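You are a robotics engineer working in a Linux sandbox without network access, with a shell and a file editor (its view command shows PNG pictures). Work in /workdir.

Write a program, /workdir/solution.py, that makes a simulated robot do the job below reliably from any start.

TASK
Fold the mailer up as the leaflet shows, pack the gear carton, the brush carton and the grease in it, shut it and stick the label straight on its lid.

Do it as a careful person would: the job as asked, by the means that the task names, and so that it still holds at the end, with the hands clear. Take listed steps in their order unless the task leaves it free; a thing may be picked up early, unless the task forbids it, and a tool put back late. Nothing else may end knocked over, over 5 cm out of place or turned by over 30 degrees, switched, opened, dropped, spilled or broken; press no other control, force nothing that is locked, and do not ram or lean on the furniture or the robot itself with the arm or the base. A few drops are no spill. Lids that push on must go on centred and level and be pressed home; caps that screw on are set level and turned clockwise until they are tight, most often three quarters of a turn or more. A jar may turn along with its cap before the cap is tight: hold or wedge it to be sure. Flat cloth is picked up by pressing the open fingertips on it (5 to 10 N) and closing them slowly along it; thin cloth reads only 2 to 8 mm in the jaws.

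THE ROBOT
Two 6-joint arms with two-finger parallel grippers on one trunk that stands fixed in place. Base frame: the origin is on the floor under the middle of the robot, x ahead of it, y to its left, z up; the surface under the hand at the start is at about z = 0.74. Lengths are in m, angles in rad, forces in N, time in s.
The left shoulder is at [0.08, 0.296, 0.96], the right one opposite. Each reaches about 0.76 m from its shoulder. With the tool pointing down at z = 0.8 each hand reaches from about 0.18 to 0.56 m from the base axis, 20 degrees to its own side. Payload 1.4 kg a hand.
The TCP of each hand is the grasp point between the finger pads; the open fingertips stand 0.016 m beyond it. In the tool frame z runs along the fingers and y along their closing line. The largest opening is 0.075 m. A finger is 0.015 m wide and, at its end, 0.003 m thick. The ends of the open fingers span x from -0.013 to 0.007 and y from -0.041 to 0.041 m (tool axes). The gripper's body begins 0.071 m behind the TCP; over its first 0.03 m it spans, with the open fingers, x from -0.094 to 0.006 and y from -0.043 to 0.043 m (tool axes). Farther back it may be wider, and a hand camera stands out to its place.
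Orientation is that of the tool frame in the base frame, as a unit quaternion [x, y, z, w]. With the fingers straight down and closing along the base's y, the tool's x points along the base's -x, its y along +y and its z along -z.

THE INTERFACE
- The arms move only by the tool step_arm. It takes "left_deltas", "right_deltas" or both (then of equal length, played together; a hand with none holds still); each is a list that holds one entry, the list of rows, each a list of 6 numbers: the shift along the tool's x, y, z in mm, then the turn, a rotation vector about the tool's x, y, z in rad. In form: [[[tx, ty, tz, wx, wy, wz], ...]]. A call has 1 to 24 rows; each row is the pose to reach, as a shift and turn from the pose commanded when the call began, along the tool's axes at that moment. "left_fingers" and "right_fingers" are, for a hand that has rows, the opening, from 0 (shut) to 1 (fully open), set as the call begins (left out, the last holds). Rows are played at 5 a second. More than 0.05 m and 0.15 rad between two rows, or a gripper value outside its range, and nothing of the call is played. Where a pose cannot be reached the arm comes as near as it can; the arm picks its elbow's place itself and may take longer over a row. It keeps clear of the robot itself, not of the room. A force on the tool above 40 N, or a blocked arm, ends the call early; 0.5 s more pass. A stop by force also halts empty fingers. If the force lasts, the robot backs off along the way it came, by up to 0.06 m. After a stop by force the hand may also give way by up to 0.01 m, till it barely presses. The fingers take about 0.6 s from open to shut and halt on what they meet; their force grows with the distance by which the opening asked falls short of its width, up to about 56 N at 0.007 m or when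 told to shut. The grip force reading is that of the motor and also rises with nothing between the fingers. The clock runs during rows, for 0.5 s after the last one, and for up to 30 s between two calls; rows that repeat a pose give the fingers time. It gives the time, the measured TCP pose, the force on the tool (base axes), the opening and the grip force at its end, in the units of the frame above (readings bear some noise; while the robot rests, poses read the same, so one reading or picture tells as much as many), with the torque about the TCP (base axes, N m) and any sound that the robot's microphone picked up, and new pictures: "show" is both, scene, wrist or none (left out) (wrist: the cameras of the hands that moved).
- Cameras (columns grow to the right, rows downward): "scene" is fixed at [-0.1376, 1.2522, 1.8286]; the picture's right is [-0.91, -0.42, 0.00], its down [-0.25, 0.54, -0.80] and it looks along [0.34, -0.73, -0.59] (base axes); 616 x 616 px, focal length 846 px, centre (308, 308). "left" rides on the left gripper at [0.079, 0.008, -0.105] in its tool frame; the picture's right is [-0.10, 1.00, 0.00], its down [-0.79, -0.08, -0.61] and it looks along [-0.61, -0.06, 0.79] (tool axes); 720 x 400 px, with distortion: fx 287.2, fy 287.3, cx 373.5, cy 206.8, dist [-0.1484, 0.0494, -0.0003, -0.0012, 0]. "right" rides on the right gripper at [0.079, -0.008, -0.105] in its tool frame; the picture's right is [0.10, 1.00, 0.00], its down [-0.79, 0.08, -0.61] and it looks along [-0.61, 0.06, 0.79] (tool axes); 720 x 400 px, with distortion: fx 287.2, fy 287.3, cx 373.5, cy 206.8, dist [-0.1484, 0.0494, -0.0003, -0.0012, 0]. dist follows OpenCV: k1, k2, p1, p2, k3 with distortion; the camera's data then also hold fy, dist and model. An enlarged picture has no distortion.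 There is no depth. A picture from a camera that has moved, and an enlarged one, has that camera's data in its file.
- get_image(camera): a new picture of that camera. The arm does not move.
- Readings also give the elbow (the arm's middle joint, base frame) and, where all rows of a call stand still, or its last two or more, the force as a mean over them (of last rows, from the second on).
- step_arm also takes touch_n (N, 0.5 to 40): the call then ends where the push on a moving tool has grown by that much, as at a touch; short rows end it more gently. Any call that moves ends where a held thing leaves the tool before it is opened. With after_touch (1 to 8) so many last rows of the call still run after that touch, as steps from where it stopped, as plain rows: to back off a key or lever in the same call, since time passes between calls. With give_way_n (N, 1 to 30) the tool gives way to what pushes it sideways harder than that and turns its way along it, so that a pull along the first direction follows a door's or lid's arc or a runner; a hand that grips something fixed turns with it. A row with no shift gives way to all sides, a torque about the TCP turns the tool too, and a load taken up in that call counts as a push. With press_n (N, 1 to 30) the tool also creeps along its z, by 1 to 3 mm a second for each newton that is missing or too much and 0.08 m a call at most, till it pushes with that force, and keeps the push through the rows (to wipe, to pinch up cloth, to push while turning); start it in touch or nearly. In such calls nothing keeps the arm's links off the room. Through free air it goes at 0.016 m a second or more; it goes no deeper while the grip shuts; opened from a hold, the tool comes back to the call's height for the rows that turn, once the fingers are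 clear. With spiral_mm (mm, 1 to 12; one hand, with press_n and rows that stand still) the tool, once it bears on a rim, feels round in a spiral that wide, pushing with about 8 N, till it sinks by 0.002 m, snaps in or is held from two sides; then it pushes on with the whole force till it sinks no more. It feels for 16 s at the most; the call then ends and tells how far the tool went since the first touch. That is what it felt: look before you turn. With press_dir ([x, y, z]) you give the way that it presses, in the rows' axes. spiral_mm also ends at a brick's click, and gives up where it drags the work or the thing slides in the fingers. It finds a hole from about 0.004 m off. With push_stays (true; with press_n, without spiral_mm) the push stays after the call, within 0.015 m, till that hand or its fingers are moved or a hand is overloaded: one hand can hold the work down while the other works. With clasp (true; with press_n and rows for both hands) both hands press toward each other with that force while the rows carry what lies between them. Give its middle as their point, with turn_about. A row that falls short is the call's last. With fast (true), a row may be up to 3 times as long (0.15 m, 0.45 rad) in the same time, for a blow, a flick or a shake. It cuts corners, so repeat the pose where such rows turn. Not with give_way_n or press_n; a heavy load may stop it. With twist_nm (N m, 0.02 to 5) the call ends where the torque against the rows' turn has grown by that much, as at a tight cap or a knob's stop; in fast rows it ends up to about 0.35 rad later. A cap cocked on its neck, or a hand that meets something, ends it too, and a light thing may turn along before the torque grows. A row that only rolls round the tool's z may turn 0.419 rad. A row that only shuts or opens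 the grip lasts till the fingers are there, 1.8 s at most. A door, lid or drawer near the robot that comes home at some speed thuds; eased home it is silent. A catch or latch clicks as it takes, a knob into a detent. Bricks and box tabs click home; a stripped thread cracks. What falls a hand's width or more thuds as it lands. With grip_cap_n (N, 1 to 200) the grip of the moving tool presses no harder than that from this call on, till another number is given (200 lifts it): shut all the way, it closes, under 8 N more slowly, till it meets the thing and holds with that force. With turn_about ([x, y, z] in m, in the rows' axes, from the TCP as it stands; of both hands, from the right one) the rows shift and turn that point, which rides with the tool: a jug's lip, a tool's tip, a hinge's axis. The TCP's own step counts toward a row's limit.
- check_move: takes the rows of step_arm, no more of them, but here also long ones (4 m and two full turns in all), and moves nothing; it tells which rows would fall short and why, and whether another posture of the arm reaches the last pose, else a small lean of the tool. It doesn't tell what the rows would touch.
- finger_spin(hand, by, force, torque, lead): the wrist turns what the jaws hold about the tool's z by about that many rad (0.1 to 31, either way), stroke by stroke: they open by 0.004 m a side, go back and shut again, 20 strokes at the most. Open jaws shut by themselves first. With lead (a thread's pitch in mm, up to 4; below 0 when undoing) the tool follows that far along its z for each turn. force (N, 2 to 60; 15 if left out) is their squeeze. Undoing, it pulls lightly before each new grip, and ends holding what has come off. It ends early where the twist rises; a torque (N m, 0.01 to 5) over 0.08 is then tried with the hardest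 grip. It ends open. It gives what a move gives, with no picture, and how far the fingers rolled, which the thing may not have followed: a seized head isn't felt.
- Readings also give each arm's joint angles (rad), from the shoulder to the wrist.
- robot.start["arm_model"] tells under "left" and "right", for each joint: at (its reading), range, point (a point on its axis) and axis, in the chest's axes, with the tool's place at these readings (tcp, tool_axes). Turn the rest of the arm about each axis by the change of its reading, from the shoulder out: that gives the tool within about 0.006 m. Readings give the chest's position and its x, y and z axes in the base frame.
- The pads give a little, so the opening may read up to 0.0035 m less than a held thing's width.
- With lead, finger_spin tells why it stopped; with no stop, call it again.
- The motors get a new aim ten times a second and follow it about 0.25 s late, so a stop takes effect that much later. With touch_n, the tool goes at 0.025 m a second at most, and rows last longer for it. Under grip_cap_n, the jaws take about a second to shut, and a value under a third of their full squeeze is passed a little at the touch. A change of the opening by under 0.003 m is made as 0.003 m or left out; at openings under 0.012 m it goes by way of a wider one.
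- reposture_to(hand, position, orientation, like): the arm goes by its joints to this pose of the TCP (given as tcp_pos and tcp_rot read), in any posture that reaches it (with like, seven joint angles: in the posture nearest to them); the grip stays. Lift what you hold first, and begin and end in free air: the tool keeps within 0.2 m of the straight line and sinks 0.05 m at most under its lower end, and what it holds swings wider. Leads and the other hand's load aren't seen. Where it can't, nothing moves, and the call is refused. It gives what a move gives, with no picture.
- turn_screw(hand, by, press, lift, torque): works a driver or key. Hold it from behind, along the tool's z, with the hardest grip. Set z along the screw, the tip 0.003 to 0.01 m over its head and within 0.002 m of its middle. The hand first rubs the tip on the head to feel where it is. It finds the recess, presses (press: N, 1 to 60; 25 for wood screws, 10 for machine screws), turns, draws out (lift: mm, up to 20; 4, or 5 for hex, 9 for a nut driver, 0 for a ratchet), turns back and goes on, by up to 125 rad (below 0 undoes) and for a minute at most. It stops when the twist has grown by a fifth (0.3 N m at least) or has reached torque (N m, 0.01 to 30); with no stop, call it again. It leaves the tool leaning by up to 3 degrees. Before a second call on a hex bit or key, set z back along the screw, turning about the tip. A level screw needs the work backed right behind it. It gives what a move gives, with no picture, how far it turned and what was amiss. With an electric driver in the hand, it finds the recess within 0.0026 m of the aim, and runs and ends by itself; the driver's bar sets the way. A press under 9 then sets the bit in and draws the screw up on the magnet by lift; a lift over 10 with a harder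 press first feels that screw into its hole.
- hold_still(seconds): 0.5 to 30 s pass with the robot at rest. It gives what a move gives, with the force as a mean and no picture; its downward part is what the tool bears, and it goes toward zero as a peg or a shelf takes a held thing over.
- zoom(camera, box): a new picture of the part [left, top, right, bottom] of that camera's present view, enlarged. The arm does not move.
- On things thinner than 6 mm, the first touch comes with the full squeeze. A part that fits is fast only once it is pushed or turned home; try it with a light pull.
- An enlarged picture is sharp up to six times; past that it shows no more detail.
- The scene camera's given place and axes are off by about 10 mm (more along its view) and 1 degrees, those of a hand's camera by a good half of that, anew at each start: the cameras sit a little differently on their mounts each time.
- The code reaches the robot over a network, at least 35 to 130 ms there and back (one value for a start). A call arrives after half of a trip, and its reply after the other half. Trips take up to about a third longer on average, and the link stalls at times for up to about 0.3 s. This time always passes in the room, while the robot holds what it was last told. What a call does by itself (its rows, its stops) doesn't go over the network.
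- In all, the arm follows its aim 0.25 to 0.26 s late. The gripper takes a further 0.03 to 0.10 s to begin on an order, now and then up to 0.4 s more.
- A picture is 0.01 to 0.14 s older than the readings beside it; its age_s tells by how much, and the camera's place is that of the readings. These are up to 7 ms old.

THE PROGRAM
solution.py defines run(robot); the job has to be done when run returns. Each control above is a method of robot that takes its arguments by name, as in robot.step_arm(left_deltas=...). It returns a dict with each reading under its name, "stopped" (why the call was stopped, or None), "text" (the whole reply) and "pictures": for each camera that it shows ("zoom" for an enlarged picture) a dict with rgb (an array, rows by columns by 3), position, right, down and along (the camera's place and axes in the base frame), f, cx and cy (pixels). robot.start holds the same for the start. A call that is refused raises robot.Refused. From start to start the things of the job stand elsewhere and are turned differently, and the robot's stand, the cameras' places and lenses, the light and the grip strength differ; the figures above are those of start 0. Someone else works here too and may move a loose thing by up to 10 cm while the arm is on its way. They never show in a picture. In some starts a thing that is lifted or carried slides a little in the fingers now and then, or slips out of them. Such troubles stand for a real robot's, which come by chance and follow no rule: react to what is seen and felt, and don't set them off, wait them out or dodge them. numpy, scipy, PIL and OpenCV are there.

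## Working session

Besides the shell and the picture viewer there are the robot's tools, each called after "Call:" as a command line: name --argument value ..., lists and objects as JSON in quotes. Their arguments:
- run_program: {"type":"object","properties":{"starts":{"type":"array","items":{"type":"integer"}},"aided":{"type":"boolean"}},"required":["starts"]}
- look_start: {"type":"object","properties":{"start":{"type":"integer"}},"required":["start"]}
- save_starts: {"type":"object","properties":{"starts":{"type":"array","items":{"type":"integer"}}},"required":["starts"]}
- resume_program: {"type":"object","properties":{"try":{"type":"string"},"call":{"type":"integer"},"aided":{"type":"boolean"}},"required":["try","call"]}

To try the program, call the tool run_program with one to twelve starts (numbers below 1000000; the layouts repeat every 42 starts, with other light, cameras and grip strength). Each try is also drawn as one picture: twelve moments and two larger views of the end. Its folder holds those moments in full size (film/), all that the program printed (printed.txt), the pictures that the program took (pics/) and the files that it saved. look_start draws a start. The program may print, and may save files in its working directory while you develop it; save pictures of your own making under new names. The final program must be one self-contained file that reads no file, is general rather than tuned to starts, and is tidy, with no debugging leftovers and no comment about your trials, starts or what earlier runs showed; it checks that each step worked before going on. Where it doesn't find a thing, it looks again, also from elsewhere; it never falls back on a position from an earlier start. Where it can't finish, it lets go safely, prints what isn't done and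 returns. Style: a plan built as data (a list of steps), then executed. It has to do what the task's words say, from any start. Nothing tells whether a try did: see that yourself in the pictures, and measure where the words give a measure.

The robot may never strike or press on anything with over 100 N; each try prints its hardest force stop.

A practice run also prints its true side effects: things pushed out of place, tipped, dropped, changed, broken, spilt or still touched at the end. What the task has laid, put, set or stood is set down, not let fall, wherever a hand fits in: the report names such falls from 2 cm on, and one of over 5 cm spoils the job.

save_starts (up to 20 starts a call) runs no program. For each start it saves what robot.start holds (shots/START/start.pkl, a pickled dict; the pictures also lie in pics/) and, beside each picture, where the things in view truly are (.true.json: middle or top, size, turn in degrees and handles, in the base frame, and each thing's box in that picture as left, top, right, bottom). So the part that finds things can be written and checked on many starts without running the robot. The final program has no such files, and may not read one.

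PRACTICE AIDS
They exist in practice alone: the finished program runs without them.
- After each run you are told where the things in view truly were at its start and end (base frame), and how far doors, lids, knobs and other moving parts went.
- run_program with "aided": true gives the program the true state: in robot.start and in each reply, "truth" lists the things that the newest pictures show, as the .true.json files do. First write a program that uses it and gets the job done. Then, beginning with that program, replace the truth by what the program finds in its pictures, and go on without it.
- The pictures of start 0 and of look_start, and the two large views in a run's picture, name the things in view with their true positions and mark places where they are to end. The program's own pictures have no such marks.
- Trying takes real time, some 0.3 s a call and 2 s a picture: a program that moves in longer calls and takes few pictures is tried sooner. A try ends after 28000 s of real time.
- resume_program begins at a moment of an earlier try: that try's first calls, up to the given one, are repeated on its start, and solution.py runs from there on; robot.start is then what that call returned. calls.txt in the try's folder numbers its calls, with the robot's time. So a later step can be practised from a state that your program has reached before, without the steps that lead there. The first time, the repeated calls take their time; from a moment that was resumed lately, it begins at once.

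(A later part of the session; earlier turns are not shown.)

```bash
cd /workdir; cat src/d_arm.py src/h_rehearse.py
```

```text
# ---------------------------------------------------------------- the arms and their errors
# The motors' readings miss the real hand by millimetres and degrees. Each arm gets a model of that:
# joint offsets, sag, small shifts of each joint's axis and of the camera, fitted to pictures of the blank.

TIP = pose([-0.001, 0, 0.016])
DEG = np.pi / 180
ERROR_MEAN = np.r_[np.zeros(6), np.array([0, 0.03, 0.015, 0.28, 0.46, 0]) * DEG,
                   0, 0, -0.002, 0, -0.85 * DEG, 0, np.zeros(36)]
ERROR_SPREAD = np.r_[0.01, 0.01, 0.012, 0.06, 0.035, 0.045, np.array([1e-3, 0.02, 0.02, 0.06, 0.08, 1e-3]) * DEG,
                     0.014, 0.005, 0.003, 0.004, 0.005, 0.01,
                     np.ravel([[shift * MM] * 3 + [6e-4] * 3 for shift in (0.3, 1.8, 2.2, 0.5, 0.6)]),
                     [0.0045] * 3, [0.004] * 3]
PLAY = np.array([0, 0, 0, 0.1, 0.07, 0]) * DEG
STIFFNESS = np.array([80.0, 80, 80, 10, 10, 10])
FRICTION = np.array([0.13, 0.23, 0.18, 0.1, 0.25, 0.18]) * DEG
NO_PUSH = np.zeros(3)


class Failed(Exception):
    """A step did not work out."""


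class Arm:
    def __init__(self, name, start):
        self.name = name
        self.side = 1 if name == "left" else -1
        chest = pose(start["chest position"], turn(rotvec(np.array(start["chest axes"]).T)))
        self.chain = Chain(start["arm_model"][name], chest)
        self.real = Chain(start["arm_model"][name], chest)
        self.linkage = Linkage(self.chain)
        self.take_reading(start)
        self.mount = inverse(self.read) @ View(start["pictures"][name]).frame
        self.set_errors(ERROR_MEAN.copy())
        self.resync()
        self.unsure = False

    def take_reading(self, reply):
        rotation = Rotation.from_quat(reply[self.name + "_tcp_rot"]).as_matrix()
        self.read = pose(reply[self.name + "_tcp_pos"], rotation)
        self.q = self.chain.solve(self.read, np.array(reply[self.name + "_joint angles"])[self.chain.used])[0]
        self.width = reply[self.name + "_gripper_width"]

    def resync(self):
        """Take the present pose for the commanded one."""
        self.q_command, self.lead = self.q, np.zeros(6)
        self.orders = self.read, self.q, self.q, self.lead, self.tip, NO_PUSH

    @property
    def orders(self):
        return self.command, self.q_command, self.q_aim, self.lead, self.aim, self.push

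    @orders.setter
    def orders(self, orders):
        self.command, self.q_command, self.q_aim, self.lead, self.aim, self.push = orders

    def set_errors(self, errors):
        self.errors = errors
        frame = np.eye(4)
        for k, (point, axis) in enumerate(zip(self.chain.point, self.chain.axis)):
            frame = frame @ pose(point) @ nudge(errors[12 + 6 * k:18 + 6 * k]) @ pose(-point)
            self.real.point[k], self.real.axis[k] = apply(frame, point), frame[:3, :3] @ axis
            if k == 0:
                self.linkage.stray = frame
            frame = frame @ hinge(point, axis, errors[k])
        self.real.tool = frame @ self.chain.tool @ TIP
        self.camera = inverse(TIP) @ self.mount @ nudge(errors[-6:])

    def weight_torques(self, q):
        tool, points, axes = self.chain.forward(q)
        centres = [(points[k] + points[k + 1]) / 2 for k in (1, 2, 3)] + [points[5], apply(tool, [-0.04, 0, -0.1])]
        torques = np.zeros(6)
        for k, (centre, mass) in enumerate(zip(centres, (1.2, 1.0, 0.45, 0.4, 0.7)), 2):
            lever = centre - points[:k]
            torques[:k] -= 9.81 * mass * (axes[:k, 0] * lever[:, 1] - axes[:k, 1] * lever[:, 0])
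        return torques

    def sag(self, q):
        torques = self.weight_torques(q)
        return self.errors[6:12] * torques + PLAY * np.tanh(torques / 0.05)

    def tip_at(self, q):
        """Real pose of the fingertips' middle for these joint readings."""
        return self.real.forward(q + self.sag(q))[0]

    @property
    def strain(self):
        """The joints' torques against what the hand touches."""
        return STIFFNESS * (self.q_command - self.lead - self.q)

    @property
    def tip(self):
        return self.tip_at(self.q - self.errors[6:12] * self.strain)

    @property
    def posture(self):
        """The real joint angles."""
        return self.q + self.errors[:6] + self.sag(self.q)

    def levers(self, q):
        """Joint torques for each newton at the fingertips."""
        tool, points, axes = self.chain.forward(q)
        return np.cross(axes, apply(tool, TIP[:3, 3]) - points)

    @property
    def force(self):
        """The force with which the fingertips push, from the joints' give."""
        weights = 1 / (STIFFNESS * FRICTION.clip(0.2 * DEG))
        return np.linalg.lstsq(self.levers(self.q) * weights[:, None], self.strain * weights, rcond=None)[0]

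    def joints_for(self, tip, near):
        """Joint readings that bring the real fingertips to this pose, and their margin to the joints' ends."""
        q, margin = self.real.solve(tip, near)
        return q - self.sag(q), margin

    def order(self, q, push):
        """The next orders, the tool pose to command first, leading the joints by their friction and by their give under the push."""
        self.lead = np.clip(self.lead + 2 * (q - self.q_aim), -FRICTION, FRICTION)
        self.q_aim, self.aim, self.push = q, self.tip_at(q), push
        self.q_command = q + self.lead + (1 / STIFFNESS + self.errors[6:12]) * (self.levers(q) @ push)
        self.command = self.chain.forward(self.q_command)[0]
        return self.orders

    def camera_model(self, q):
        """The real camera pose, with its derivatives (in its own axes) by the errors and by the joints."""
        tip, points, axes = self.real.forward(q + self.sag(q))
        frame = tip @ self.camera
        back, lever = frame[:3, :3].T, frame[:3, 3] - points
        joints = np.vstack([back @ np.cross(axes, lever).T, back @ axes.T])
        columns = [joints, joints * self.weight_torques(q)]
        link = np.eye(3)
        for k in range(6):
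            columns.append(np.block([[back @ link, back @ np.cross(link.T, lever[k]).T],
                                     [np.zeros((3, 3)), back @ link]]))
            link = turn(axes[k] * (q[k] - self.chain.at[k] + self.errors[k])) @ link
        return frame, np.hstack(columns + [np.eye(6)]), joints


class Survey:
    """Fits both arms' errors, the scene camera's pose and the blank's places to all sightings of the flat blank."""

    def __init__(self, arms, scene_frame):
        self.arms, self.given = arms, scene_frame
        self.scene_error = np.zeros(6)
        self.places, self.sightings = [], []

    @property
    def scene(self):
        return self.given @ nudge(self.scene_error)

    def blank(self, index=-1):
        return flat_pose(*self.places[index], BENCH + CARD / 2)

    def new_place(self, frame):
        self.places.append(np.r_[frame[:2, 3], heading(frame)])

    def add(self, camera, in_box, covariance):
        q = self.arms[camera].q.copy() if camera in HANDS else None
        self.sightings.append((camera, q, len(self.places) - 1, in_box, covariance))

    def solve(self, rounds=3):
        n = len(ERROR_MEAN)
        slots = {"left": slice(0, n), "right": slice(n, 2 * n), "scene": slice(2 * n, 2 * n + 6)}
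        spread = np.r_[ERROR_SPREAD, ERROR_SPREAD, [0.01] * 3, [0.012] * 3, np.ones(3 * len(self.places))]
        for _ in range(rounds):
            x = np.r_[self.arms["left"].errors, self.arms["right"].errors, self.scene_error, np.ravel(self.places)]
            normal = np.diag(spread ** -2)
            pull = normal @ (np.r_[ERROR_MEAN, ERROR_MEAN, np.zeros(6), np.ravel(self.places)] - x)
            for camera, q, place, in_box, covariance in self.sightings:
                jacobian = np.zeros((6, len(x)))
                noise = covariance + np.diag([3e-4] * 3 + [6e-4] * 3) ** 2
                if camera == "scene":
                    frame, jacobian[:, slots[camera]] = self.scene, np.eye(6)
                else:
                    frame, jacobian[:, slots[camera]], joints = self.arms[camera].camera_model(q)
                    noise = noise + (joints * (np.array([1.6, 0.4, 0.1, 0.7, 0.4, 0.3]) * 1e-3) ** 2) @ joints.T
                blank, back = self.blank(place), frame[:3, :3].T
                first = 2 * n + 6 + 3 * place
                jacobian[:3, first:first + 2] = -back[:, :2]
                jacobian[:, first + 2] = -np.r_[back @ np.cross(UP, frame[:3, 3] - blank[:3, 3]), back @ UP]
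                error = twist(inverse(frame) @ blank @ in_box)
                weight = np.linalg.inv(noise)
                if len(self.sightings) > 8 and np.linalg.norm(error[:3]) < 0.015:
                    weight /= 1 + error @ weight @ error / 40
                normal += jacobian.T @ weight @ jacobian
                pull += jacobian.T @ weight @ error
            x += np.linalg.solve(normal, pull)
            for name in HANDS:
                self.arms[name].set_errors(x[slots[name]])
            self.scene_error, self.places = x[slots["scene"]], list(x[2 * n + 6:].reshape(-1, 3))
        self.covariance = np.linalg.inv(normal)
        for arm in self.arms.values():
            arm.aim = arm.tip_at(arm.q_aim)


def tool_axes(facing, lean=0.0, towards=0.0):
    """Fingers down with the camera looking to the heading facing, then the tips leant out to a heading (degrees)."""
    upright = turn(UP * facing * DEG) @ np.diag([-1.0, 1.0, -1.0])
    return turn(np.array([np.sin(towards * DEG), -np.cos(towards * DEG), 0]) * lean * DEG) @ upright


def waypoints(path):
    """A path as a list of (pose, push)."""
    return [point if isinstance(point, tuple) else (point, NO_PUSH)
            for point in (path if isinstance(path, list) else [path])]


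class Rig:
    """The robot, driven by real fingertip poses."""

    def __init__(self, robot):
        self.robot = robot
        self.arms = {name: Arm(name, robot.start) for name in HANDS}
        self.reply, self.clicks = robot.start, 0

    def note(self, reply):
        self.reply = reply
        self.clicks += reply["text"].count("click")
        for arm in self.arms.values():
            arm.take_reading(reply)
        return reply

    def look(self, camera):
        return View(self.robot.get_image(camera=camera)["pictures"][camera])

    def zoom(self, camera, box):
        return View(self.robot.zoom(camera=camera, box=[int(v) for v in box])["pictures"]["zoom"])

    def rows(self, paths, pace):
        """Each hand's joints and push, row by row, with a pause at sharp corners, which the arms would cut."""
        paths = {name: waypoints(path) for name, path in paths.items()}
        last = {name: (self.arms[name].aim, self.arms[name].push) for name in paths}
        joints = {name: self.arms[name].q_aim for name in paths}
        rows, speeds = [], {name: np.zeros(3) for name in paths}
        for k in range(max(len(path) for path in paths.values())):
            goal = {name: path[min(k, len(path) - 1)] for name, path in paths.items()}
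            count = 1
            for name in paths:
                step = twist(inverse(last[name][0]) @ goal[name][0])
                needs = (np.linalg.norm(step[:3]) / pace, np.linalg.norm(step[3:]) / min(0.11, 10 * pace),
                         np.linalg.norm(goal[name][1] - last[name][1]) / 2.5)
                count = max(count, int(np.ceil(max(needs) - 0.05)))
            before, speeds = speeds, {name: (goal[name][0] - last[name][0])[:3, 3] / count for name in paths}
            if any(np.linalg.norm(old) > 0.011 and old @ new < 0.7 * np.linalg.norm(old) * np.linalg.norm(new)
                   for old, new in zip(before.values(), speeds.values())):
                rows.append(rows[-1])
            for share in np.arange(1, count + 1) / count:
                row = {}
                for name in paths:
                    (a, push_a), (b, push_b) = last[name], goal[name]
                    joints[name], margin = self.arms[name].joints_for(blend(a, b, share), joints[name])
                    if margin < 0.03:
                        raise Failed(f"the {name} hand can't reach {np.round(b[:3, 3], 3)}")
                    row[name] = joints[name], push_a + share * (push_b - push_a)
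                rows.append(row)
            last = goal
        return rows

    def move(self, paths, pace=0.03, fingers=None, rest=1, carrying=False, **options):
        """Follow lists of fingertip poses, each with a push if need be, at pace metres a row.
        Card that brushes both fingers passes for a held thing; unless carrying, its leaving stops nothing."""
        rows, brushes = self.rows(paths, pace), 4
        rows += [rows[-1]] * rest
        for name, width in (fingers or {}).items():
            options[name + "_fingers"] = float(np.clip(width / 0.075, 0, 1))
        while rows:
            size = int(np.ceil(len(rows) / np.ceil(len(rows) / 24)))
            orders = {name: [self.arms[name].orders] + [self.arms[name].order(*row[name]) for row in rows[:size]] for name in paths}
            for name, (first, *others) in orders.items():
                deltas = [twist(inverse(first[0]) @ order[0]) for order in others]
                options[name + "_deltas"] = [np.round(np.array(deltas) / [MM, MM, MM, 1, 1, 1], 5).tolist()]
            reply = self.note(self.robot.step_arm(**options))
            stop, short = reply["stopped"], dict(re.findall(r"(\w+) hand out of reach.*?row (\d+)", reply["text"]))
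            for arm in self.arms.values():
                arm.unsure |= bool(stop or short)
            if short and not stop:
                for name in paths:
                    self.arms[name].orders = orders[name][min(map(int, short.values())) - (name in short)]
                if any(np.abs(self.arms[name].q_aim - q).max() > 0.02 for name, (q, _) in rows[-1].items()):
                    raise Failed(f"the {min(short)} hand fell short of its path")
                break
            if stop:
                idle = {name: (arm.aim, arm.push) for name, arm in self.arms.items() if name not in paths}
                for arm in self.arms.values():
                    arm.resync()
                row = re.search(r"row (\d+)", stop)
                if carrying or not row or "left the tool" not in stop or not brushes:
                    raise Failed(stop)
                size, brushes = max(int(row.group(1)) - 1, 0), brushes - 1
                goal = {name: (self.arms[name].tip_at(q), push) for name, (q, push) in rows[size].items()}
                self.move({**goal, **idle}, 0.02, rest=0)
            rows = rows[size:]
        return reply

    def wait(self, seconds):
        self.note(self.robot.hold_still(seconds=seconds))

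    def settle(self, name, target, push):
        """Bring a hand onto the target in spite of the joints' friction: along its push, if it has one."""
        arm = self.arms[name]
        for _ in range(3):
            miss = (target - arm.tip)[:3, 3]
            if push.any():
                miss = unit(push) * np.clip(miss @ unit(push), -0.006, 0.006)
            if np.linalg.norm(miss) < 0.8 * MM:
                break
            self.move({name: (pose(arm.aim[:3, 3] + miss, target[:3, :3]), push)}, 0.007)


# ---------------------------------------------------------------- rehearsing moves
# A margin is the least clearance (m) that moves keep from everything, joints' ends included; below 0 they can't be made.

AMPLE = 0.022
FLOOR_CORNERS = np.array([(x, y, 0) for x in (-80, 80) for y in (-52, 52)]) * MM


def _card_points(spacing=6.0):
    points = {}
    for name, (*_, outline) in PANELS.items():
        low, high = np.min(outline, 0), np.max(outline, 0)
        grid = np.mgrid[low[0] + 3:high[0]:spacing, low[1] + 3:high[1]:spacing].reshape(2, -1).T
        flat = np.vstack([grid[_inside(outline, grid)], outline, _edge_samples(outline, 4.0)[0]])
        points[name] = np.c_[flat, np.zeros(len(flat))] * MM
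    return points


CARD_POINTS = _card_points()


def card_blocks(angles, box=np.eye(4)):
    return [Block(box @ frame, CARD_POINTS[name].min(0) - UP * CARD / 2, CARD_POINTS[name].max(0) + UP * CARD / 2)
            for name, frame in panel_frames(angles).items()]


def penalty(margin):
    return np.where(margin > 0, (1 - np.minimum(margin, AMPLE) / AMPLE) ** 2, np.inf)


class Thing:
    """Something on the bench, with its frame in the middle of its underside."""

    def __init__(self, frame, size):
        self.frame, self.size = frame, np.array(size)

    @property
    def block(self):
        return Block(self.frame, self.size * [-0.5, -0.5, 0], self.size * [0.5, 0.5, 1])

    @property
    def outline(self):
        corners = np.array([(-1, -1), (1, -1), (1, 1), (-1, 1)]) * self.size[:2] / 2
        points = np.vstack([corners, _edge_samples(corners, 0.015)[0]])
        return apply(self.frame, np.c_[points, np.zeros(len(points))])


class Stand:
    """The robot's column, which card that juts out over the bench's edge can meet."""
    size = np.array([0.17, 0.17, 0.05])
    outline = np.array([(0.088 * np.cos(angle), 0.088 * np.sin(angle), BENCH) for angle in np.linspace(-1.6, 1.6, 17)])


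class Room:
    """The arms and what stands round them."""

    def __init__(self, arms):
        self.arms = arms
        self.edge, self.leaflet, self.feeder, self.label, self.items = 0.0, None, None, None, {}
        self.box, self.angles = None, {name: 0.0 for name in CREASES}

    def place_of(self, name):
        """Where the middle of an item or the label was last seen, if it was."""
        if name == "label" and self.label is not None:
            return self.label @ pose([0, LABEL_LENGTH / 2, 0])
        return self.items[name].frame if name in self.items else None

    @property
    def blocks(self):
        blocks = TRUNK + ([self.feeder.block] if self.feeder else [])
        if self.leaflet:
            depth, length, height = self.leaflet.size
            foot = self.leaflet.frame @ pose([-depth / 2, 0, 0], turn([0, 20 * DEG, 0]))
            blocks = blocks + [Block(foot, (0, -length / 2, 0), (depth, length / 2, height))]
        return blocks

    @property
    def fixtures(self):
        return [thing for thing in (self.feeder, self.leaflet, Stand) if thing]

    @property
    def loose_blocks(self):
        card = card_blocks(self.angles, self.box) if self.box is not None else []
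        return [block for block in card if block.top > BENCH + 0.008] + [item.block for item in self.items.values()]

    def gaps(self, balls):
        """How clear of the room an arm stands; the fingers may come down to the bench."""
        above = (balls[:, :ARM_BALLS + len(PALM), 2] - balls[:, :ARM_BALLS + len(PALM), 3]).min(1) - BENCH + 0.008
        return np.minimum(least_gaps(self.blocks, balls[:, 2:]), above)

    def postures(self, name, tips):
        """Joints for fingertip poses, with their margin to the joints' ends."""
        arm = self.arms[name]
        q = arm.linkage.joints(tips)
        return q, 0.15 * (arm.linkage.leeway(q - arm.errors[:6]) - 0.07)


class Rehearsal:
    """Moves laid out as snapshots, to be tried with the box at many places at once."""
    CELL, HALF = 0.003, 130

    def __init__(self, moves, angles=None, support=FLOOR_CORNERS):
        self.shots, self.support, self.fields, self.start, self.grace = [], [support], {}, angles, 0.0
        tips, pushes, widths, lean = {}, {}, {}, np.eye(4)
        for move in moves:
            count = max(len(path) for path in move.paths.values())
            widths, before, leant = {**widths, **move.fingers}, angles, lean
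            angles, lean = angles and {**angles, **move.card}, lean if move.lean is None else move.lean
            for k in range(count):
                share = (k + 1) / count
                for name, path in move.paths.items():
                    tips[name], pushes[name] = path[min(k, len(path) - 1)]
                if self.differs(tips, 0.008 if k == count - 1 else 0.025):
                    shape = angles and {name: before[name] + share * (angles[name] - before[name]) for name in angles}
                    self.shots.append((dict(tips), dict(pushes), widths, shape, blend(leant, lean, share)))
            self.support += [tip[:3, 3] for path in move.paths.values() for tip, push in path if tip[2, 3] < 0.01 and push[2] < -4]
        self.support, self.end = np.vstack(self.support), angles

    def differs(self, tips, least):
        last = self.shots[-1][0] if self.shots else {}
        return any(name not in last or np.abs(tip - last[name]).max(0) @ [0.04, 0.04, 0.04, 1] > least for name, tip in tips.items())

    def margins(self, room, boxes):
        """The margins with the box frame at each of these poses, loose things aside."""
        margin = ((boxes[:, 0, :3] @ self.support.T).min(1) + boxes[:, 0, 3] - room.edge + 0.012) if self.end else np.ones(len(boxes))
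        shots = [self.shots[k] for k in sorted(range(len(self.shots)), key=lambda k: k % 4)]
        tests = [partial(self.reach_margins, room, shot[0]) for shot in shots]
        tests += [partial(self.footprint_margins, thing) for thing in room.fixtures if self.end]
        for test in tests + [partial(self.bulk_margins, room, *shot) for shot in shots]:
            alive = np.flatnonzero(margin > 0)
            if len(alive):
                margin[alive] = np.minimum(margin[alive], test(boxes[alive]))
        return margin

    @staticmethod
    def reach_margins(room, tips, boxes):
        return np.min([room.postures(name, boxes @ tip)[1] for name, tip in tips.items()], 0)

    @staticmethod
    def bulk_margins(room, tips, pushes, widths, shape, lean, boxes):
        """The robot keeps its arms apart as they are commanded, and a hand that pushes is commanded beyond its place."""
        blocks = [block for block in card_blocks(shape, lean) if block.top > 0.03] if shape else []
        gaps, arms = [], []
        for name, tip in tips.items():
            linkage = room.arms[name].linkage
            balls = linkage.balls(linkage.joints(boxes @ tip), hand_balls(widths.get(name, 0.0)))
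            wrist = balls[:, 4:ARM_BALLS].copy()
            wrist[..., :3] = (wrist[..., :3] - boxes[:, None, :3, 3]) @ boxes[:, :3, :3]
            gaps += [room.gaps(balls), least_gaps(blocks, wrist)]
            beyond = 0.006 * pushes[name] / max(1.0, np.linalg.norm(pushes[name]) / 4)
            balls[:, ARM_BALLS:, :3] += (boxes[:, :3, :3] @ beyond)[:, None]
            arms.append(balls[:, 3:])
        if len(arms) == 2:
            gaps += [ball_gaps(a[:, :ARM_BALLS - 3], b) for a, b in (arms, arms[::-1])]
        return np.min(gaps, 0)

    def footprint_margins(self, thing, boxes):
        """Margins between a thing on the bench and all that the card and the hands sweep at its height."""
        height = min(thing.size[2], 0.08) + 0.008
        key = round(height, 2)
        if key not in self.fields:
            free = np.ones((2 * self.HALF,) * 2, np.uint8)
            for tips, _, widths, shape, lean in self.shots:
                for name, frame in (panel_frames(shape) if shape else {}).items():
                    points = apply(lean @ frame, CARD_POINTS[name])
                    free[self.cells(*points[points[:, 2] < height, :2].T)] = 0
                for name, tip in tips.items():
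                    balls = placed(hand_balls(widths.get(name, 0.0)), tip[None, :3, 3], tip[None, :3, :3])[0]
                    balls = balls[balls[:, 2] - balls[:, 3] < height]
                    for row, column, radius in zip(*self.cells(*balls[:, :2].T), balls[:, 3] / self.CELL + 1.5):
                        cv2.circle(free, (int(column), int(row)), int(radius), 0, -1)
            free = cv2.morphologyEx(free, cv2.MORPH_OPEN, np.ones((3, 3), np.uint8))
            self.fields[key] = (cv2.distanceTransform(free, cv2.DIST_L2, 5) - 1.5) * self.CELL
        places = (thing.outline @ [1, 1j, 0] - (boxes[:, :2, 3] @ [1, 1j])[:, None]) * (boxes[:, 0, :2] @ [1, 1j])[:, None]
        return self.fields[key][self.cells(places.real, places.imag)].min(1) + self.grace

    def excuse(self, room):
        """Let the mailer come as near to the fixtures as it already lies."""
        self.grace = np.clip(0.004 - min(self.footprint_margins(thing, room.box[None])[0] for thing in room.fixtures), 0, 0.012)

    def cells(self, x, y):
        return tuple(np.clip(v / self.CELL + self.HALF + 0.5, 0, 2 * self.HALF - 1).astype(int) for v in (y, x))
```

```bash
cd /workdir; cat src/l_fit.py; sed -n '/^!!!!/,$p' runs/088_start20/log.txt | grep -m2 'notice brush'; sed -n '/^!!!!/,/^## roll and lock the right/p' runs/088_start1/log.txt | cut -c1-150 | grep -vE ' R \[' | tail -32
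```

```text
# ---------------------------------------------------------------- measuring the half-folded mailer

def _panel_edges(spacing=5.0):
    """Points all round every panel of the flat pattern: the panel's number, the point, the edge's direction."""
    samples = [_edge_samples(outline, spacing) for *_, outline in PANELS.values()]
    points, normals = (np.pad(np.vstack(part), ((0, 0), (0, 1))) for part in zip(*samples))
    return np.repeat(np.arange(len(PANELS)), [len(p) for p, _ in samples]), points * MM, np.cross(UP, normals)


def _swings(crease, panel):
    return panel is not None and (panel == crease or _swings(crease, PANELS[panel][0]))


EDGE_PANELS, EDGE_POINTS, EDGE_WAYS = _panel_edges()
SWINGS = np.array([[_swings(crease, panel) for panel in PANELS] for crease in CREASES])
HINGES = np.array([[np.r_[PANELS[crease][1], 0] * MM, np.r_[PANELS[crease][2], 0]] for crease in CREASES])

# The edges that a picture should show. Where the card ends against something else, the normal points out of it.
Edges = namedtuple("Edges", "panels points pixels normals outline scale")


class Sighting:
    """A picture of the mailer, with the balls of the arms as they then stood."""

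    def __init__(self, view, balls, doubt):
        self.view, self.doubt = view, doubt
        eye = view.frame[:3, 3]
        self.balls = balls[np.linalg.norm(balls[:, :3] - eye, axis=1) > balls[:, 3] + 0.015] - [0, 0, 0, 0.002]
        rgb = view.smooth
        light = np.log(rgb[..., 0] + rgb[..., 1] + 40)
        gy, gx = np.gradient(light)
        self.tensor = cv2.GaussianBlur(np.dstack([gx * gx, 2 * gx * gy, gy * gy]), (0, 0), 1.1)
        dark = (rgb.max(-1) < 95) & (np.ptp(rgb, axis=-1) < 0.16 * rgb.max(-1) + 4)
        dark = cv2.morphologyEx(dark.astype(np.uint8), cv2.MORPH_OPEN, np.ones((5, 5), np.uint8)) > 0
        self.layers = np.dstack([rgb[..., 0] - rgb[..., 1], is_card(rgb), is_bench(rgb) & ~dark, dark]).astype(np.float32)

    def edges(self, box, stack, chosen):
        """The chosen edge points that lie in the open, for the mailer at this pose."""
        view, camera = self.view, inverse(box) @ self.view.frame
        eye, frames = camera[:3, 3], stack[EDGE_PANELS[chosen]]
        points = np.einsum("nij,nj->ni", frames[:, :3, :3], EDGE_POINTS[chosen]) + frames[:, :3, 3]
        ways = np.einsum("nij,nj->ni", frames[:, :3, :3], EDGE_WAYS[chosen])
        across = np.cross(unit(points - eye), ways)
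        keep = view.holds(view.project(points, camera), 4) & (np.linalg.norm(across, axis=1) > 0.3)
        keep &= card_hits(stack, eye, points)[1] > -2.5 * MM
        keep[keep] = ~balls_hide(self.balls[None], view.frame[None, :3, 3], apply(box, points[keep]))[0]
        panels, points, ways, across, faces = EDGE_PANELS[chosen][keep], points[keep], ways[keep], unit(across[keep]), frames[keep, :3, 2]
        beside = points + np.array([1.5, 4, -1.5, -4])[:, None, None] * MM * across
        hit, behind = (part.reshape(4, -1) for part in card_hits(stack, eye, beside.reshape(-1, 3)))
        side = (hit[:2] < 0).all(0) * 1.0 - ((hit[2:] < 0).all(0) & (hit[:2] >= 0).any(0))
        bend = np.abs((stack[hit[0], :3, 2] * stack[hit[2], :3, 2]).sum(1))
        step = np.abs((behind[0] - behind[2]) * (unit(points - eye) * faces).sum(1))
        inner = (hit >= 0).all(0) & (hit[0] != hit[2]) & ((bend < 0.85) | (step > 0.008))
        across *= np.where(side < 0, -1, 1)[:, None]
        points += (np.abs(side) * np.sign((faces * across).sum(1)) * CARD / 2)[:, None] * faces
        pixels, ahead, out = view.project(points + MM * np.array([0 * ways, ways, across]), camera)
        normals = unit((ahead - pixels) @ [[0, 1], [-1, 0]])
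        scale = ((out - pixels) * normals).sum(1)
        keep = ((side != 0) | inner) & np.isfinite(scale)
        return Edges(*(part[keep] for part in (panels, points, pixels, normals * np.sign(scale)[:, None], side != 0, np.abs(scale))))

    def match(self, edges, reach):
        """For each edge point: how many pixels off the picture shows the edge, how clearly, and its vote on the model."""
        if not len(edges.points):
            return np.zeros((3, 0))
        steps = np.arange(-reach - 3, reach + 3.01, 0.5)
        grid = (edges.pixels[:, None] + steps[:, None] * edges.normals[:, None]).astype(np.float32)
        tint, card, bench, dark = np.moveaxis(cv2.remap(self.layers, grid, None, cv2.INTER_LINEAR, None, cv2.BORDER_REPLICATE), -1, 0)
        x, y = edges.normals.T
        energy = np.einsum("nsk,kn->ns", cv2.remap(self.tensor, grid, None, cv2.INTER_LINEAR), [x * x, x * y, y * y])
        cardless = 1 - np.maximum(card[:, 10:-2], card[:, 12:]) - dark[:, 10:-2]
        ends = (tint[:, 4:-8] - tint[:, 8:-4]).clip(0) / 22 * (np.maximum(card[:, :-12], card[:, 3:-9]) > 0.4) * (cardless > 0.4)
        folds = np.sqrt(energy[:, 6:-6].clip(0)) / 0.045 * (np.minimum(card[:, :-12], card[:, 12:]) > 0.4)
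        strength = np.where(edges.outline[:, None], ends, folds)
        before, here, after = strength[:, :-2], strength[:, 1:-1], strength[:, 2:]
        peaks = np.minimum(here, 1.3) * (here >= before) * (here >= after) * (1 - 0.5 * (steps[7:-7] / reach) ** 2)
        k, best, middle = np.arange(len(peaks)), peaks.argmax(1), len(steps) // 2
        offset = steps[7:-7][best] + 0.25 * ((before - after) / np.minimum(before - 2 * here + after, -1e-3))[k, best].clip(-1, 1)
        clarity = peaks[k, best].clip(0, 1)
        hidden = (dark[:, [0, middle, -1]].max(1) > 0.5) | (card[:, 0] + bench[:, 0] < 0.3)
        vote = np.where(edges.outline, clarity - 0.45, 0.6 * (clarity - 0.5))
        return offset, clarity, np.where(bench[:, 0] > 0.5, -1.0, np.where(hidden, vote.clip(0), vote))

    def cover(self, points):
        """For sets of points in the base frame: how many of each set show as card, less those that show as bench."""
        grid = np.nan_to_num(self.view.project(points), nan=-99).astype(np.float32)
        return cv2.remap(cv2.GaussianBlur(self.layers[..., 1] - self.layers[..., 2], (0, 0), 2), grid, None, cv2.INTER_LINEAR).sum(1)


def likely_places(sightings, box, angles, count=3):
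    """Poses of the mailer near this one at which it best covers the card in the pictures."""
    points = np.vstack([apply(frame, CARD_POINTS[name]) for name, frame in panel_frames(angles).items()])[::17]
    shifts = np.arange(-0.12, 0.121, 0.01)
    places = np.array(list(product(shifts, shifts, np.arange(-42, 43, 6) * DEG))) + [*box[:2, 3], heading(box)]
    boxes = flat_poses(places)
    spread = points @ boxes[:, :3, :3].swapaxes(1, 2) + boxes[:, None, :3, 3]
    worth = sum(sighting.cover(spread) for sighting in sightings)
    for _ in range(count):
        best = worth.argmax()
        yield boxes[best]
        worth[np.abs((places - places[best]) / [0.025, 0.025, 10 * DEG]).max(1) < 1] = -np.inf


class MailerFit:
    """The mailer's pose and crease angles, fitted to the edges in some pictures.
    Loose creases may be at any angle, locked ones are known, and the rest is probably as expected."""

    def __init__(self, sightings, box, angles, loose=(), locked=()):
        self.sightings, self.box, self.angles = sightings, box, {crease: angles.get(crease, 0.0) for crease in CREASES}
        self.expected, self.offsets = dict(self.angles), np.zeros((len(sightings), 6))
        self.leeway = np.array([0.5 if crease in locked else 8.0 if crease in loose else 4.0 for crease in CREASES])
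        free = [crease for crease in CREASES if crease not in locked and "top" not in crease]
        loose = [crease for crease in free if crease in loose]
        self.refine((14, 9, 5), self.fixed_by(loose), 0.4)
        for k, crease in enumerate(loose):
            self.scan(crease, self.fixed_by(loose[k + 1:]))
        self.refine((8, 5, 3), self.fixed_by(()))
        for _ in range(4):
            self.tally()
            doubted = [crease for crease in free if self.against[crease] > 6 + 0.3 * self.support[crease]]
            if not doubted:
                break
            before = self.score, self.box, dict(self.angles), dict(self.expected), self.offsets
            free.remove(doubted[0])
            self.scan(doubted[0], self.fixed_by(()))
            self.refine((6, 3), self.fixed_by(()))
            if self.tally() < before[0]:
                _, self.box, self.angles, self.expected, self.offsets = before
        self.refine((3,), self.fixed_by(()))
        self.tally()

    @staticmethod
    def fixed_by(creases):
        """The panels that none of these creases swings."""
        return ~SWINGS[[crease in creases for crease in CREASES]].any(0)

    @property
    def flat(self):
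        return flat_pose(*self.box[:2, 3], heading(self.box), BENCH + CARD / 2)

    @property
    def sound(self):
        return self.score > 45 and self.agreement > 0.68 - 0.0003 * self.score

    def unseen(self, creases):
        """Those of the creases whose angle rests on too little of the pictures."""
        return [crease for crease in creases if self.support[crease] < 5 and "top" not in crease and "inner" not in crease]

    def votes(self, angles, chosen, reach):
        """The panel and the vote of each chosen edge point that shows."""
        stack = panel_stack(angles)
        edges = [sighting.edges(self.box @ nudge(offset), stack, chosen) for sighting, offset in zip(self.sightings, self.offsets)]
        return (np.concatenate([part.panels for part in edges]),
                np.concatenate([sighting.match(part, reach)[2] for sighting, part in zip(self.sightings, edges)]))

    def tally(self):
        """Add up the votes for and against what each crease swings; returns their sum over the whole mailer."""
        panels, votes = self.votes(self.angles, np.ones(len(EDGE_PANELS), bool), 2)
        swung = SWINGS[:, panels]
        self.support, self.against = (dict(zip(CREASES, swung @ part.clip(0))) for part in (votes, -votes))
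        self.score, self.agreement = votes.sum(), votes.clip(0).sum() / max(np.abs(votes).sum(), 1)
        return self.score

    def scan(self, crease, panels):
        """Try a crease at all angles, judging by those of these panels that it swings."""
        chosen = (panels & SWINGS[CREASES.index(crease)])[EDGE_PANELS]
        chosen[np.flatnonzero(chosen)[::2]] = chosen.sum() < 120
        if "inner" in crease:
            tried = [{crease: 0.55 * roll, PANELS[crease][0]: 0.45 * roll} for roll in range(-6, 190, 4)]
        else:
            tried = [{crease: angle} for angle in range(-12, 125, 2 if crease == "back" else 3)]
        worth = [self.votes({**self.angles, **change}, chosen, 4)[1].sum() + 2 * (abs(change[crease] - self.expected[crease]) < 12)
                 for change in tried]
        self.angles.update(tried[np.argmax(worth)])
        self.expected.update(tried[np.argmax(worth)])
        self.refine((5,), panels)

    def refine(self, reaches, panels, give=1.0):
        """Gauss-Newton steps on the edges of these panels. Each picture may see the mailer a little offset."""
        chosen, count = panels[EDGE_PANELS], len(CREASES)
        doubts = [sighting.doubt * np.repeat([MM, 0.2 * DEG], 3) for sighting in self.sightings]
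        firmness = np.concatenate([give * self.leeway, [0.02, 0.02, 0.5 * MM, 0.4 * DEG, 0.4 * DEG, 0.1], *doubts]) ** -2.0
        for reach in reaches:
            stack = panel_stack(self.angles)
            rows, misses, weights, noise = map(np.concatenate, zip(*(self.equations(k, stack, chosen, reach)
                                                                     for k in range(len(self.sightings)))))
            now = np.r_[[self.angles[crease] - self.expected[crease] for crease in CREASES],
                        twist(inverse(self.flat) @ self.box), self.offsets.ravel()]
            step = np.zeros(len(now))
            for _ in range(4):
                weighted = rows.T * weights / (1 + ((misses - rows @ step) / np.maximum(noise, reach / 4)) ** 2) ** 2
                step = np.linalg.solve(weighted @ rows + np.diag(firmness), weighted @ misses - firmness * now)
            self.angles = {crease: self.angles[crease] + change for crease, change in zip(CREASES, step)}
            self.box, self.offsets = self.box @ nudge(step[count:count + 6]), self.offsets + step[count + 6:].reshape(-1, 6)

    def equations(self, k, stack, chosen, reach):
        """For picture k: how each edge point moves with the unknowns, how far it is off, its weight and its noise."""
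        sighting, box, count = self.sightings[k], self.box @ nudge(self.offsets[k]), len(CREASES)
        edges = sighting.edges(box, stack, chosen)
        miss, clarity, _ = sighting.match(edges, reach)
        moved = sighting.view.project(edges.points + np.eye(3)[:, None] * MM, inverse(box) @ sighting.view.frame)
        slope = np.nan_to_num(((moved - edges.pixels) * edges.normals).sum(-1).T / MM)
        torque = np.cross(edges.points, slope)
        origins, axes = np.einsum("cij,ckj->kci", stack[1:, :3, :3], HINGES)
        rows = np.zeros((len(miss), count + 6 + self.offsets.size))
        rows[:, :count] = (torque @ axes.T + slope @ np.cross(origins + stack[1:, :3, 3], axes).T) * SWINGS.T[edges.panels] * DEG
        rows[:, count:count + 6] = rows[:, count + 6 + 6 * k:count + 12 + 6 * k] = np.c_[slope, torque]
        noise = np.hypot(0.5, 0.5 * edges.scale) * np.where(edges.outline, 1, 1.7)
        return rows, miss, (clarity - 0.3).clip(0) / (2 * noise) ** 2, noise
   notice brush carton 118 False 
   notice brush carton 120 False 
!!!! Setback at 'roll and lock the left wall': the left hand fell short of its path
  let go 316
   desync left [-14 75 -13 -30 -20 -19]
   measure [328, 329] [434 -196 7] moved[-1.9 -2.7 1.0] 1.1s sc 243 ag 0.85 err[0.1 -0.6 -0.2] back=86(85) lo=90(90) lt=49(78) li=66(102)
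  take L-1 WallPinch 329
   measure [331, 332] [436 -196 7] moved[0.8 1.4 -0.1] 0.6s sc 193 ag 0.84 err[1.0 0.9 -0.3] lt=54(78) li=65(102)
   measure [339, 340, 341] [433 -196 8] moved[-0.8 -2.6 0.6] 1.2s sc 261 ag 0.83 err[0.3 -0.8 0.0] lt=51(78) li=65(102)
  do lock_side_moves  L-1 WallPinch try 0 341
     . 344 L [-90 -4 74] m[-0 0 -3] F[0 0 -1] w35.9 lt=78 li=101 box[-0.3 1.0 -0.1]
     . 345 L [-90 -4 24] m[-0 0 -3] F[-0 -0 -0] w35.9  box[-0.3 1.0 -0.1]
     . 346 L [-88 -6 20] m[3 2 2] F[0 -0 -1] w23.1  box[-0.3 1.0 -0.1]
     . 347 L [-89 -5 19] m[2 2 2] F[0 0 -1] w18.9  box[-0.3 1.0 -0.1]
     . 348 L [-91 -4 21] m[1 0 1] F[1 0 -0] w14.1  box[-0.3 1.0 -0.1]
   >> 349 heard: click, click
     . 349 L [-91 -4 20] m[0 0 1] F[-0 -0 -1] w9.0 lt=81 box[-0.3 1.0 -0.1]
     . 350 L [-93 -3 21] m[3 -0 1] F[0 0 -0] w23.9 li=98 box[-0.3 1.0 -0.1]
     . 351 L [-92 -3 102] m[1 -0 -0] F[1 1 -1] w23.9  box[-0.3 1.0 -0.1]
   measure [353, 354, 355] [434 -195 7] moved[-0.7 1.1 -0.1] 0.9s sc 246 ag 0.87 err[-0.4 0.2 -0.1] lo=90(90) lt=73(81) li=88(98)
## roll and lock the right wall | call 355 t 763 pics 89 cpu 80 real 1275
```

```bash
cd /workdir; cat src/f_hand.py; cat /tmp/p.py
```

```text
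# ---------------------------------------------------------------- moves at the box
# One hand works and the other holds. Moves are written for the box's right side, in mm in the box frame with
# z above the bench; a Cast gives them to the real hands and mirrors them for the left side.

WORKER, HOLDER = "worker", "holder"
CORNER = (6, 0)
ON_CARD = (0.0005, 0.007)
MIRROR = np.diag([-1.0, 1, 1, 1])


class Move:
    """Paths of the hands, with the pace and the options to play them by. Card and lean tell how the mailer is
    folded and tilted at their end; span is the opening that a good grip then reads. An exact move is corrected
    till it arrives, a firm one must meet resistance, and one with clicks is left out once so many were heard.
    Taps are the offsets at which the fingertips then feel for the floor's slots."""

    def __init__(self, paths, pace=0.03, fingers=None, card=None, lean=None, dwell=0.0,
                 exact=False, firm=False, span=None, clicks=None, taps=(), **options):
        self.paths = {name: waypoints(path) for name, path in paths.items()}
        self.pace, self.fingers, self.card, self.lean, self.dwell = pace, fingers or {}, card or {}, lean, dwell
        self.exact, self.firm, self.span, self.clicks, self.taps, self.options = exact, firm, span, clicks, taps, options


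class Cast(namedtuple("Cast", "worker side")):
    """The hand that works, and whether the moves are played as written (1) or mirrored (-1)."""

    def hand(self, role):
        return self.worker if role == WORKER else other_hand(self.worker)

    def angles(self, angles):
        swap = {"left": "right", "right": "left"} if self.side < 0 else {}
        return {" ".join(swap.get(word, word) for word in name.split()): angle for name, angle in angles.items()}

    def tip(self, tip):
        return tip if self.side > 0 else MIRROR @ tip @ np.diag([1.0, -1, 1, 1])

    def moves(self, moves):
        cast = [copy(move) for move in moves]
        for move in cast:
            move.paths = {self.hand(role): [(self.tip(tip), push * [self.side, 1, 1]) for tip, push in path]
                          for role, path in move.paths.items()}
            move.fingers = {self.hand(role): width for role, width in move.fingers.items()}
            move.card = self.angles(move.card)
        return cast


CASTS = [Cast(hand, side) for hand in HANDS for side in (1, -1)]


def _shut_fingers():
    """Points on the shut fingers in the fingertip frame."""
    sections = np.array([(0, -5, 6, 2.5), (30, -36, 8, 6), (48, -52, 8, 14), (66, -95, 8, 24), (87, -95, 8, 24)])
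    points = []
    for up in np.r_[0:30:1.5, 30:88:4]:
        x0, x1, thick = (np.interp(up, sections[:, 0], sections[:, k]) for k in (1, 2, 3))
        points += [(x, y, -up) for x in np.linspace(x0, x1, 4) for y in (0, thick, -thick)]
    return np.array(points) * MM


SHUT_FINGERS = _shut_fingers()


def hand_axes(facing, pitch=0.0, roll=0.0):
    """Tool axes in the box frame. Facing 0 looks to the back, 90 to the left; pitch leans the fingertips
    the way the hand faces, roll to the left of that."""
    upright = turn(UP * (90 + facing) * DEG) @ np.diag([-1.0, 1.0, -1.0])
    return upright @ turn([-roll * DEG, 0, 0]) @ turn([0, -pitch * DEG, 0])


def hand_at(x, y, z, axes, point=(0, 0)):
    """Fingertip pose in the box frame that puts this point of the fingertips at the place."""
    return pose(np.array([x, y, z]) * MM - UP * CARD / 2, hand_axes(*axes)) @ pose([-point[0] * MM, -point[1] * MM, 0])


def behind(frame, panel, spot, edge, axes):
    """Fingertip pose at which the shut fingers touch a panel's outer face. The tips aim at a spot of the flat
    pattern, or nearer to the edge beyond it where the edge would else meet the fingers high up."""
    for x, y in np.linspace(spot, edge, 30):
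        tip = pose(apply(frame, [x * MM, y * MM, 0]), hand_axes(*axes))
        points = apply(inverse(frame) @ tip, SHUT_FINGERS)
        depth = np.where(_inside(PANELS[panel][3], points[:, :2] / MM), points[:, 2], -1.0)
        if SHUT_FINGERS[depth.argmax(), 2] > -23 * MM:
            break
    tip[:3, 3] -= frame[:3, 2] * (depth.max() + CARD / 2)
    return tip


def shifted(tip, x, y, z):
    return pose(np.array([x, y, z]) * MM) @ tip


def raised(tip, rise):
    return shifted(tip, 0, 0, rise)


def press(newtons):
    return np.array([0.0, 0.0, -newtons])


def slack(path):
    return [tip for tip, _ in path]


def spring_back(peak):
    """The angle that a crease keeps after being folded to this one."""
    return 0.6 * (peak - 8)


def tilted(y, angle):
    """The box tilted about a line on the bench that runs across it."""
    return hinge(np.array([0, y * MM, -CARD / 2]), [1, 0, 0], angle * DEG)


def arc(angles, crease, contact, first, last, force=0.0, grip=0.0):
    """Path that folds a crease from one angle to another by pushing on a panel.
    While the panel is low, a push toward the crease keeps its edge from sliding down the finger."""
    panel, spot, edge, stances = contact
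    path = []
    for angle in np.linspace(first, last, int(np.ceil(abs(last - first) / 8)) + 1):
        frame = panel_frames({**angles, crease: angle})[panel]
        axes = [np.interp(angle, list(stances), values) for values in zip(*stances.values())]
        inward = np.cross(frame[:3, :3] @ np.r_[PANELS[crease][2], 0], frame[:3, 2])
        push = force * frame[:3, 2] + grip * max(np.cos(angle * DEG), 0) * inward
        path.append((behind(frame, panel, spot, edge, axes), push))
    return path


# ---------------------------------------------------------------- ways to hold the mailer

class Hold:
    """Take and leave give a hold's moves; effort is its cost to the router when it's taken just to carry."""
    roles, effort, tip = (HOLDER,), 1.0, None

    def carry(self, shifts):
        """Take the mailer through these shifts of its frame, just off the bench."""
        path = [raised(shift @ self.tip, 6) for shift in [np.eye(4)] + shifts]
        return Move({HOLDER: path + [shifts[-1] @ self.tip]}, 0.012, carrying=True)


class Bridge(Hold):
    """A pinch on the floor's card between two slots, with the fingertips' corners in the slots."""
    effort, span = 1.5, (0.031, 0.037)

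    def __init__(self, x):
        self.tip = hand_at(x + 0.8, 0, 0.5, (-90, 32, 0), CORNER)

    def take(self, angles):
        down = raised(self.tip, 1.5)
        return [Move({HOLDER: [raised(down, 70), raised(down, 8)]}, fingers={HOLDER: 0.048}, grip_cap_n=200),
                Move({HOLDER: raised(down, 3)}, 0.004, taps=(-5, 0.7, 2.2, -0.8, 3.7, -2.3, 5.2, 1.4)),
                Move({HOLDER: (down, press(5))}, fingers={HOLDER: 0.0}, span=self.span, grip_cap_n=30, rest=8),
                Move({HOLDER: self.tip})]

    def leave(self, angles):
        return [Move({HOLDER: self.tip}, fingers={HOLDER: 0.05}, grip_cap_n=200, rest=2),
                Move({HOLDER: [raised(self.tip, 10), raised(self.tip, 70)]}, 0.02)]


class Pin(Hold):
    """Both fingertips press the card on the bench; the press builds up in stages."""

    def __init__(self, tip, width):
        self.tip, self.width = tip, width

    def take(self, angles):
        return [Move({HOLDER: [raised(self.tip, 80), raised(self.tip, 8)]}, fingers={HOLDER: self.width}, grip_cap_n=200),
                Move({HOLDER: self.tip}, 0.006, rest=0)] \
            + [Move({HOLDER: (self.tip, press(force))}, 0.006, firm=True) for force in (5, 10, 15)]

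    def leave(self, angles):
        return [Move({HOLDER: [self.tip, raised(self.tip, 8)]}, 0.006), Move({HOLDER: raised(self.tip, 80)})]


class WallPinch(Hold):
    """A pinch on the front wall, which stands the box firmly on the bench."""
    effort = 0.8
    tip = hand_at(-52, -HALF_DEPTH, 37, (-90, 30, 0))

    def take(self, angles):
        over = shifted(self.tip, 0, -50 * np.cos(angles["front"] * DEG), 0)
        return [Move({HOLDER: [raised(over, 80), raised(over, 30)]}, fingers={HOLDER: 0.032}, grip_cap_n=200),
                Move({HOLDER: over}, 0.01),
                Move({HOLDER: [blend(over, self.tip, 0.5), self.tip]}, 0.002, {HOLDER: 0.0}, {"front": 90}, span=ON_CARD, rest=4),
                Move({HOLDER: (self.tip, press(8))}, 0.005)]

    def leave(self, angles):
        return [Move({HOLDER: self.tip}), Move({HOLDER: self.tip}, fingers={HOLDER: 0.028}, rest=2),
                Move({HOLDER: [raised(self.tip, 30), raised(self.tip, 80)]}, 0.02)]


class TuckPinch(Hold):
    """A pinch on the tuck flap of the upright lid."""
    tip = hand_at(-35, HALF_DEPTH, 190, (-90, 35, 0))

    def bent(self, bend):
        return self.riding({"back": 90, "lid": -bend / 8, "tuck": bend})

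    def riding(self, angles):
        return panel_frames(angles)["tuck"] @ inverse(panel_frames({"back": 90})["tuck"]) @ self.tip

    def take(self, angles):
        over = pose(self.riding(angles)[:3, 3], self.tip[:3, :3])
        return [Move({HOLDER: [shifted(over, -50, 0, 35), shifted(over, -25, 0, 15)]}, fingers={HOLDER: 0.05}, grip_cap_n=200),
                Move({HOLDER: over}, 0.012),
                Move({HOLDER: [blend(over, self.tip, 0.5), self.tip]}, 0.004, {HOLDER: 0.0}, {"lid": 0, "tuck": 0},
                     span=ON_CARD, rest=4),
                Move({HOLDER: (self.tip, press(4))}, 0.005)]

    def leave(self, angles):
        tip = self.bent(angles["tuck"] if angles["tuck"] > 15 else 0)
        return [Move({HOLDER: tip}, 0.012), Move({HOLDER: tip}, fingers={HOLDER: 0.03}, rest=2),
                Move({HOLDER: [tip @ pose([0, 0, -0.06]), shifted(tip, -90, -40, 30)]}, 0.02)]


class Backstop(Hold):
    """A finger behind the back wall, so that the box can be pushed from the front."""
    tip = hand_at(0, HALF_DEPTH + 7, 30, (-90, 30, 0), (0, -21))

    def take(self, angles):
        way = [shifted(self.tip, -150, 15, 90), shifted(self.tip, -40, 15, 30), shifted(self.tip, 0, 8, 0)]
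        return [Move({HOLDER: way}, 0.02, {HOLDER: 0.042}, grip_cap_n=200), Move({HOLDER: self.tip}, 0.004)]

    def leave(self, angles):
        return [Move({HOLDER: [shifted(self.tip, 0, 12, 10), shifted(self.tip, -150, 15, 90)]}, 0.02)]

    def bracing(self, path):
        """The worker's path, with the holder pushing back from behind the box."""
        path = waypoints(path)
        return {WORKER: path, HOLDER: [(self.tip, np.array([0, -push[1], 0])) for _, push in path]}


class Clasp(Hold):
    """Both hands' shut fingers on the ends of the closed box, to slide it."""
    roles = (WORKER, HOLDER)
    tip = hand_at(97.5, 0, 22, (0, 20, 22))

    def paths(self, stages):
        """Both hands' paths through stages of (the box's shift, mm out, mm up, squeeze)."""
        return {role: [(shift @ cast.tip(shifted(self.tip, out, 0, up)), shift[:3, 0] * -cast.side * squeeze)
                       for shift, out, up, squeeze in stages]
                for role, cast in ((WORKER, Cast("right", 1)), (HOLDER, Cast("left", -1)))}

    def take(self, angles):
        return [Move(self.paths([(np.eye(4), 25, 60, 0), (np.eye(4), 12, 0, 0)]), 0.02, {WORKER: 0.0, HOLDER: 0.0}),
                Move(self.paths([(np.eye(4), 0, 0, 0), (np.eye(4), 0, 0, 4)]), 0.005)]

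    def carry(self, shifts):
        return Move(self.paths([(shift, 0, 0, 4) for shift in shifts]), 0.008)

    def leave(self, angles):
        return [Move(self.paths([(np.eye(4), 0, 0, 0), (np.eye(4), 15, 0, 0), (np.eye(4), 25, 60, 0)]), 0.012)]


BRIDGES = [Bridge(86), Bridge(-86)]
FLOOR_PIN = Pin(hand_at(-30, 29, 3, (-90, 35, 0), CORNER), 0.044)
FLAP_PIN = Pin(hand_at(-190, 0, 3, (0, 15, 0), CORNER), 0.036)
WALL_PINCH, TUCK_PINCH, BACKSTOP, CLASP = WallPinch(), TuckPinch(), Backstop(), Clasp()
import re
def sub(f,a,b):
    s=open(f).read(); assert s.count(a)==1,(f,a,s.count(a)); open(f,'w').write(s.replace(a,b))
def cut(f,a,z,b):
    s=open(f).read(); i=s.index(a); j=s.index(z,i+1) if z else len(s); open(f,'w').write(s[:i]+b+s[j:])
```

```bash
cd /workdir; grep -nE 'notice|set aside|put at|route|located|!!' runs/088_start20/log.txt | head -30 | cut -c1-160; grep -c . /dev/null; for s in 15 29 21 7 26 1 10 23 30 36 41; do echo "== $s: $(grep -cE 'set aside' runs/088_start$s/log.txt) asides; routes $(grep -c '^   route' runs/088_start$s/log.txt); retries: $(grep -E '  do .* try [1-9]' runs/088_start$s/log.txt | awk '{print $2}' | tr '\n' ' ') ; notfound $(grep -c 'notice.*False' runs/088_start$s/log.txt); unsound $(grep -c UNSOUND runs/088_start$s/log.txt)"; done
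```

```text
1:   notice gear carton 66 False 
2:   notice gear carton 62 [243 211 -162] 
3:   notice brush carton 66 False 
4:   notice brush carton 62 [455 149 120] 
5:   notice grease 66 [293 320 117] 
6:   notice label 66 [368 -350 29] 
10:  set aside gear carton 66
12:   notice gear carton 69 [241 212 -164] [-1.8 0.3 -0.2]
21:  put at [309 425 -113]
22:  set aside brush carton 78
24:   notice brush carton 81 [454 149 121] [-1.1 -0.5 -0.2]
28:!!!! Setback at 'lift the front wall': the left hand has no proper grip
42:  set aside brush carton 110
46:   notice brush carton 118 False 
47:   notice brush carton 120 False 
48:   notice brush carton 122 False 
49:   notice brush carton 125 [485 320 124] [-0.6 0.1 -1.7]
51:   notice brush carton 128 [485 318 125] [-1.2 -1.7 -0.2]
60:  put at [559 375 -180]
61:   route 35.6s from [375 80 44]
207:   route 22.6s from [431 2 14]
239:   !! 382 stopped in row 2 (left hand): the held thing left the tool; the commanded pose is now the 
241:   !! 385 stopped in row 2 (left hand): the held thing left the tool; the commanded pose is now the 
286:   !! 442 stopped in row 2 (right hand): the held thing left the tool; the commanded pose is now the
316:   notice gear carton 482 [306 423 -113] [-0.6 2.9 -0.2]
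326:   located gear carton True [42 -8 12] 0
329:   notice brush carton 503 [555 376 -180] [-2.3 1.3 0.8]
339:   located brush carton True [-6 -6 11] 0
342:   notice grease 522 [294 321 117] [-2.1 -0.5 -41.2]
352:   located grease True [-56 -5 12] 0
0
== 15: 2 asides; routes 3; retries:  ; notfound 0; unsound 0
== 29: 1 asides; routes 3; retries:  ; notfound 11; unsound 0
== 21: 1 asides; routes 1; retries:  ; notfound 1; unsound 0
== 7: 0 asides; routes 1; retries:  ; notfound 1; unsound 0
== 26: 2 asides; routes 2; retries:  ; notfound 1; unsound 0
== 1: 0 asides; routes 1; retries:  ; notfound 1; unsound 0
== 10: 0 asides; routes 2; retries:  ; notfound 1; unsound 0
== 23: 1 asides; routes 4; retries: tuck_in_moves tuck_in_moves  ; notfound 1; unsound 0
== 30: 1 asides; routes 1; retries:  ; notfound 1; unsound 0
== 36: 1 asides; routes 3; retries: lower_lid_moves lower_lid_moves lower_lid_moves lower_lid_moves lower_lid_moves lower_lid_moves lower_lid_moves lower_lid_moves  ; notfound 0; unsound 1
== 41: 1 asides; routes 2; retries:  ; notfound 1; unsound 0
```

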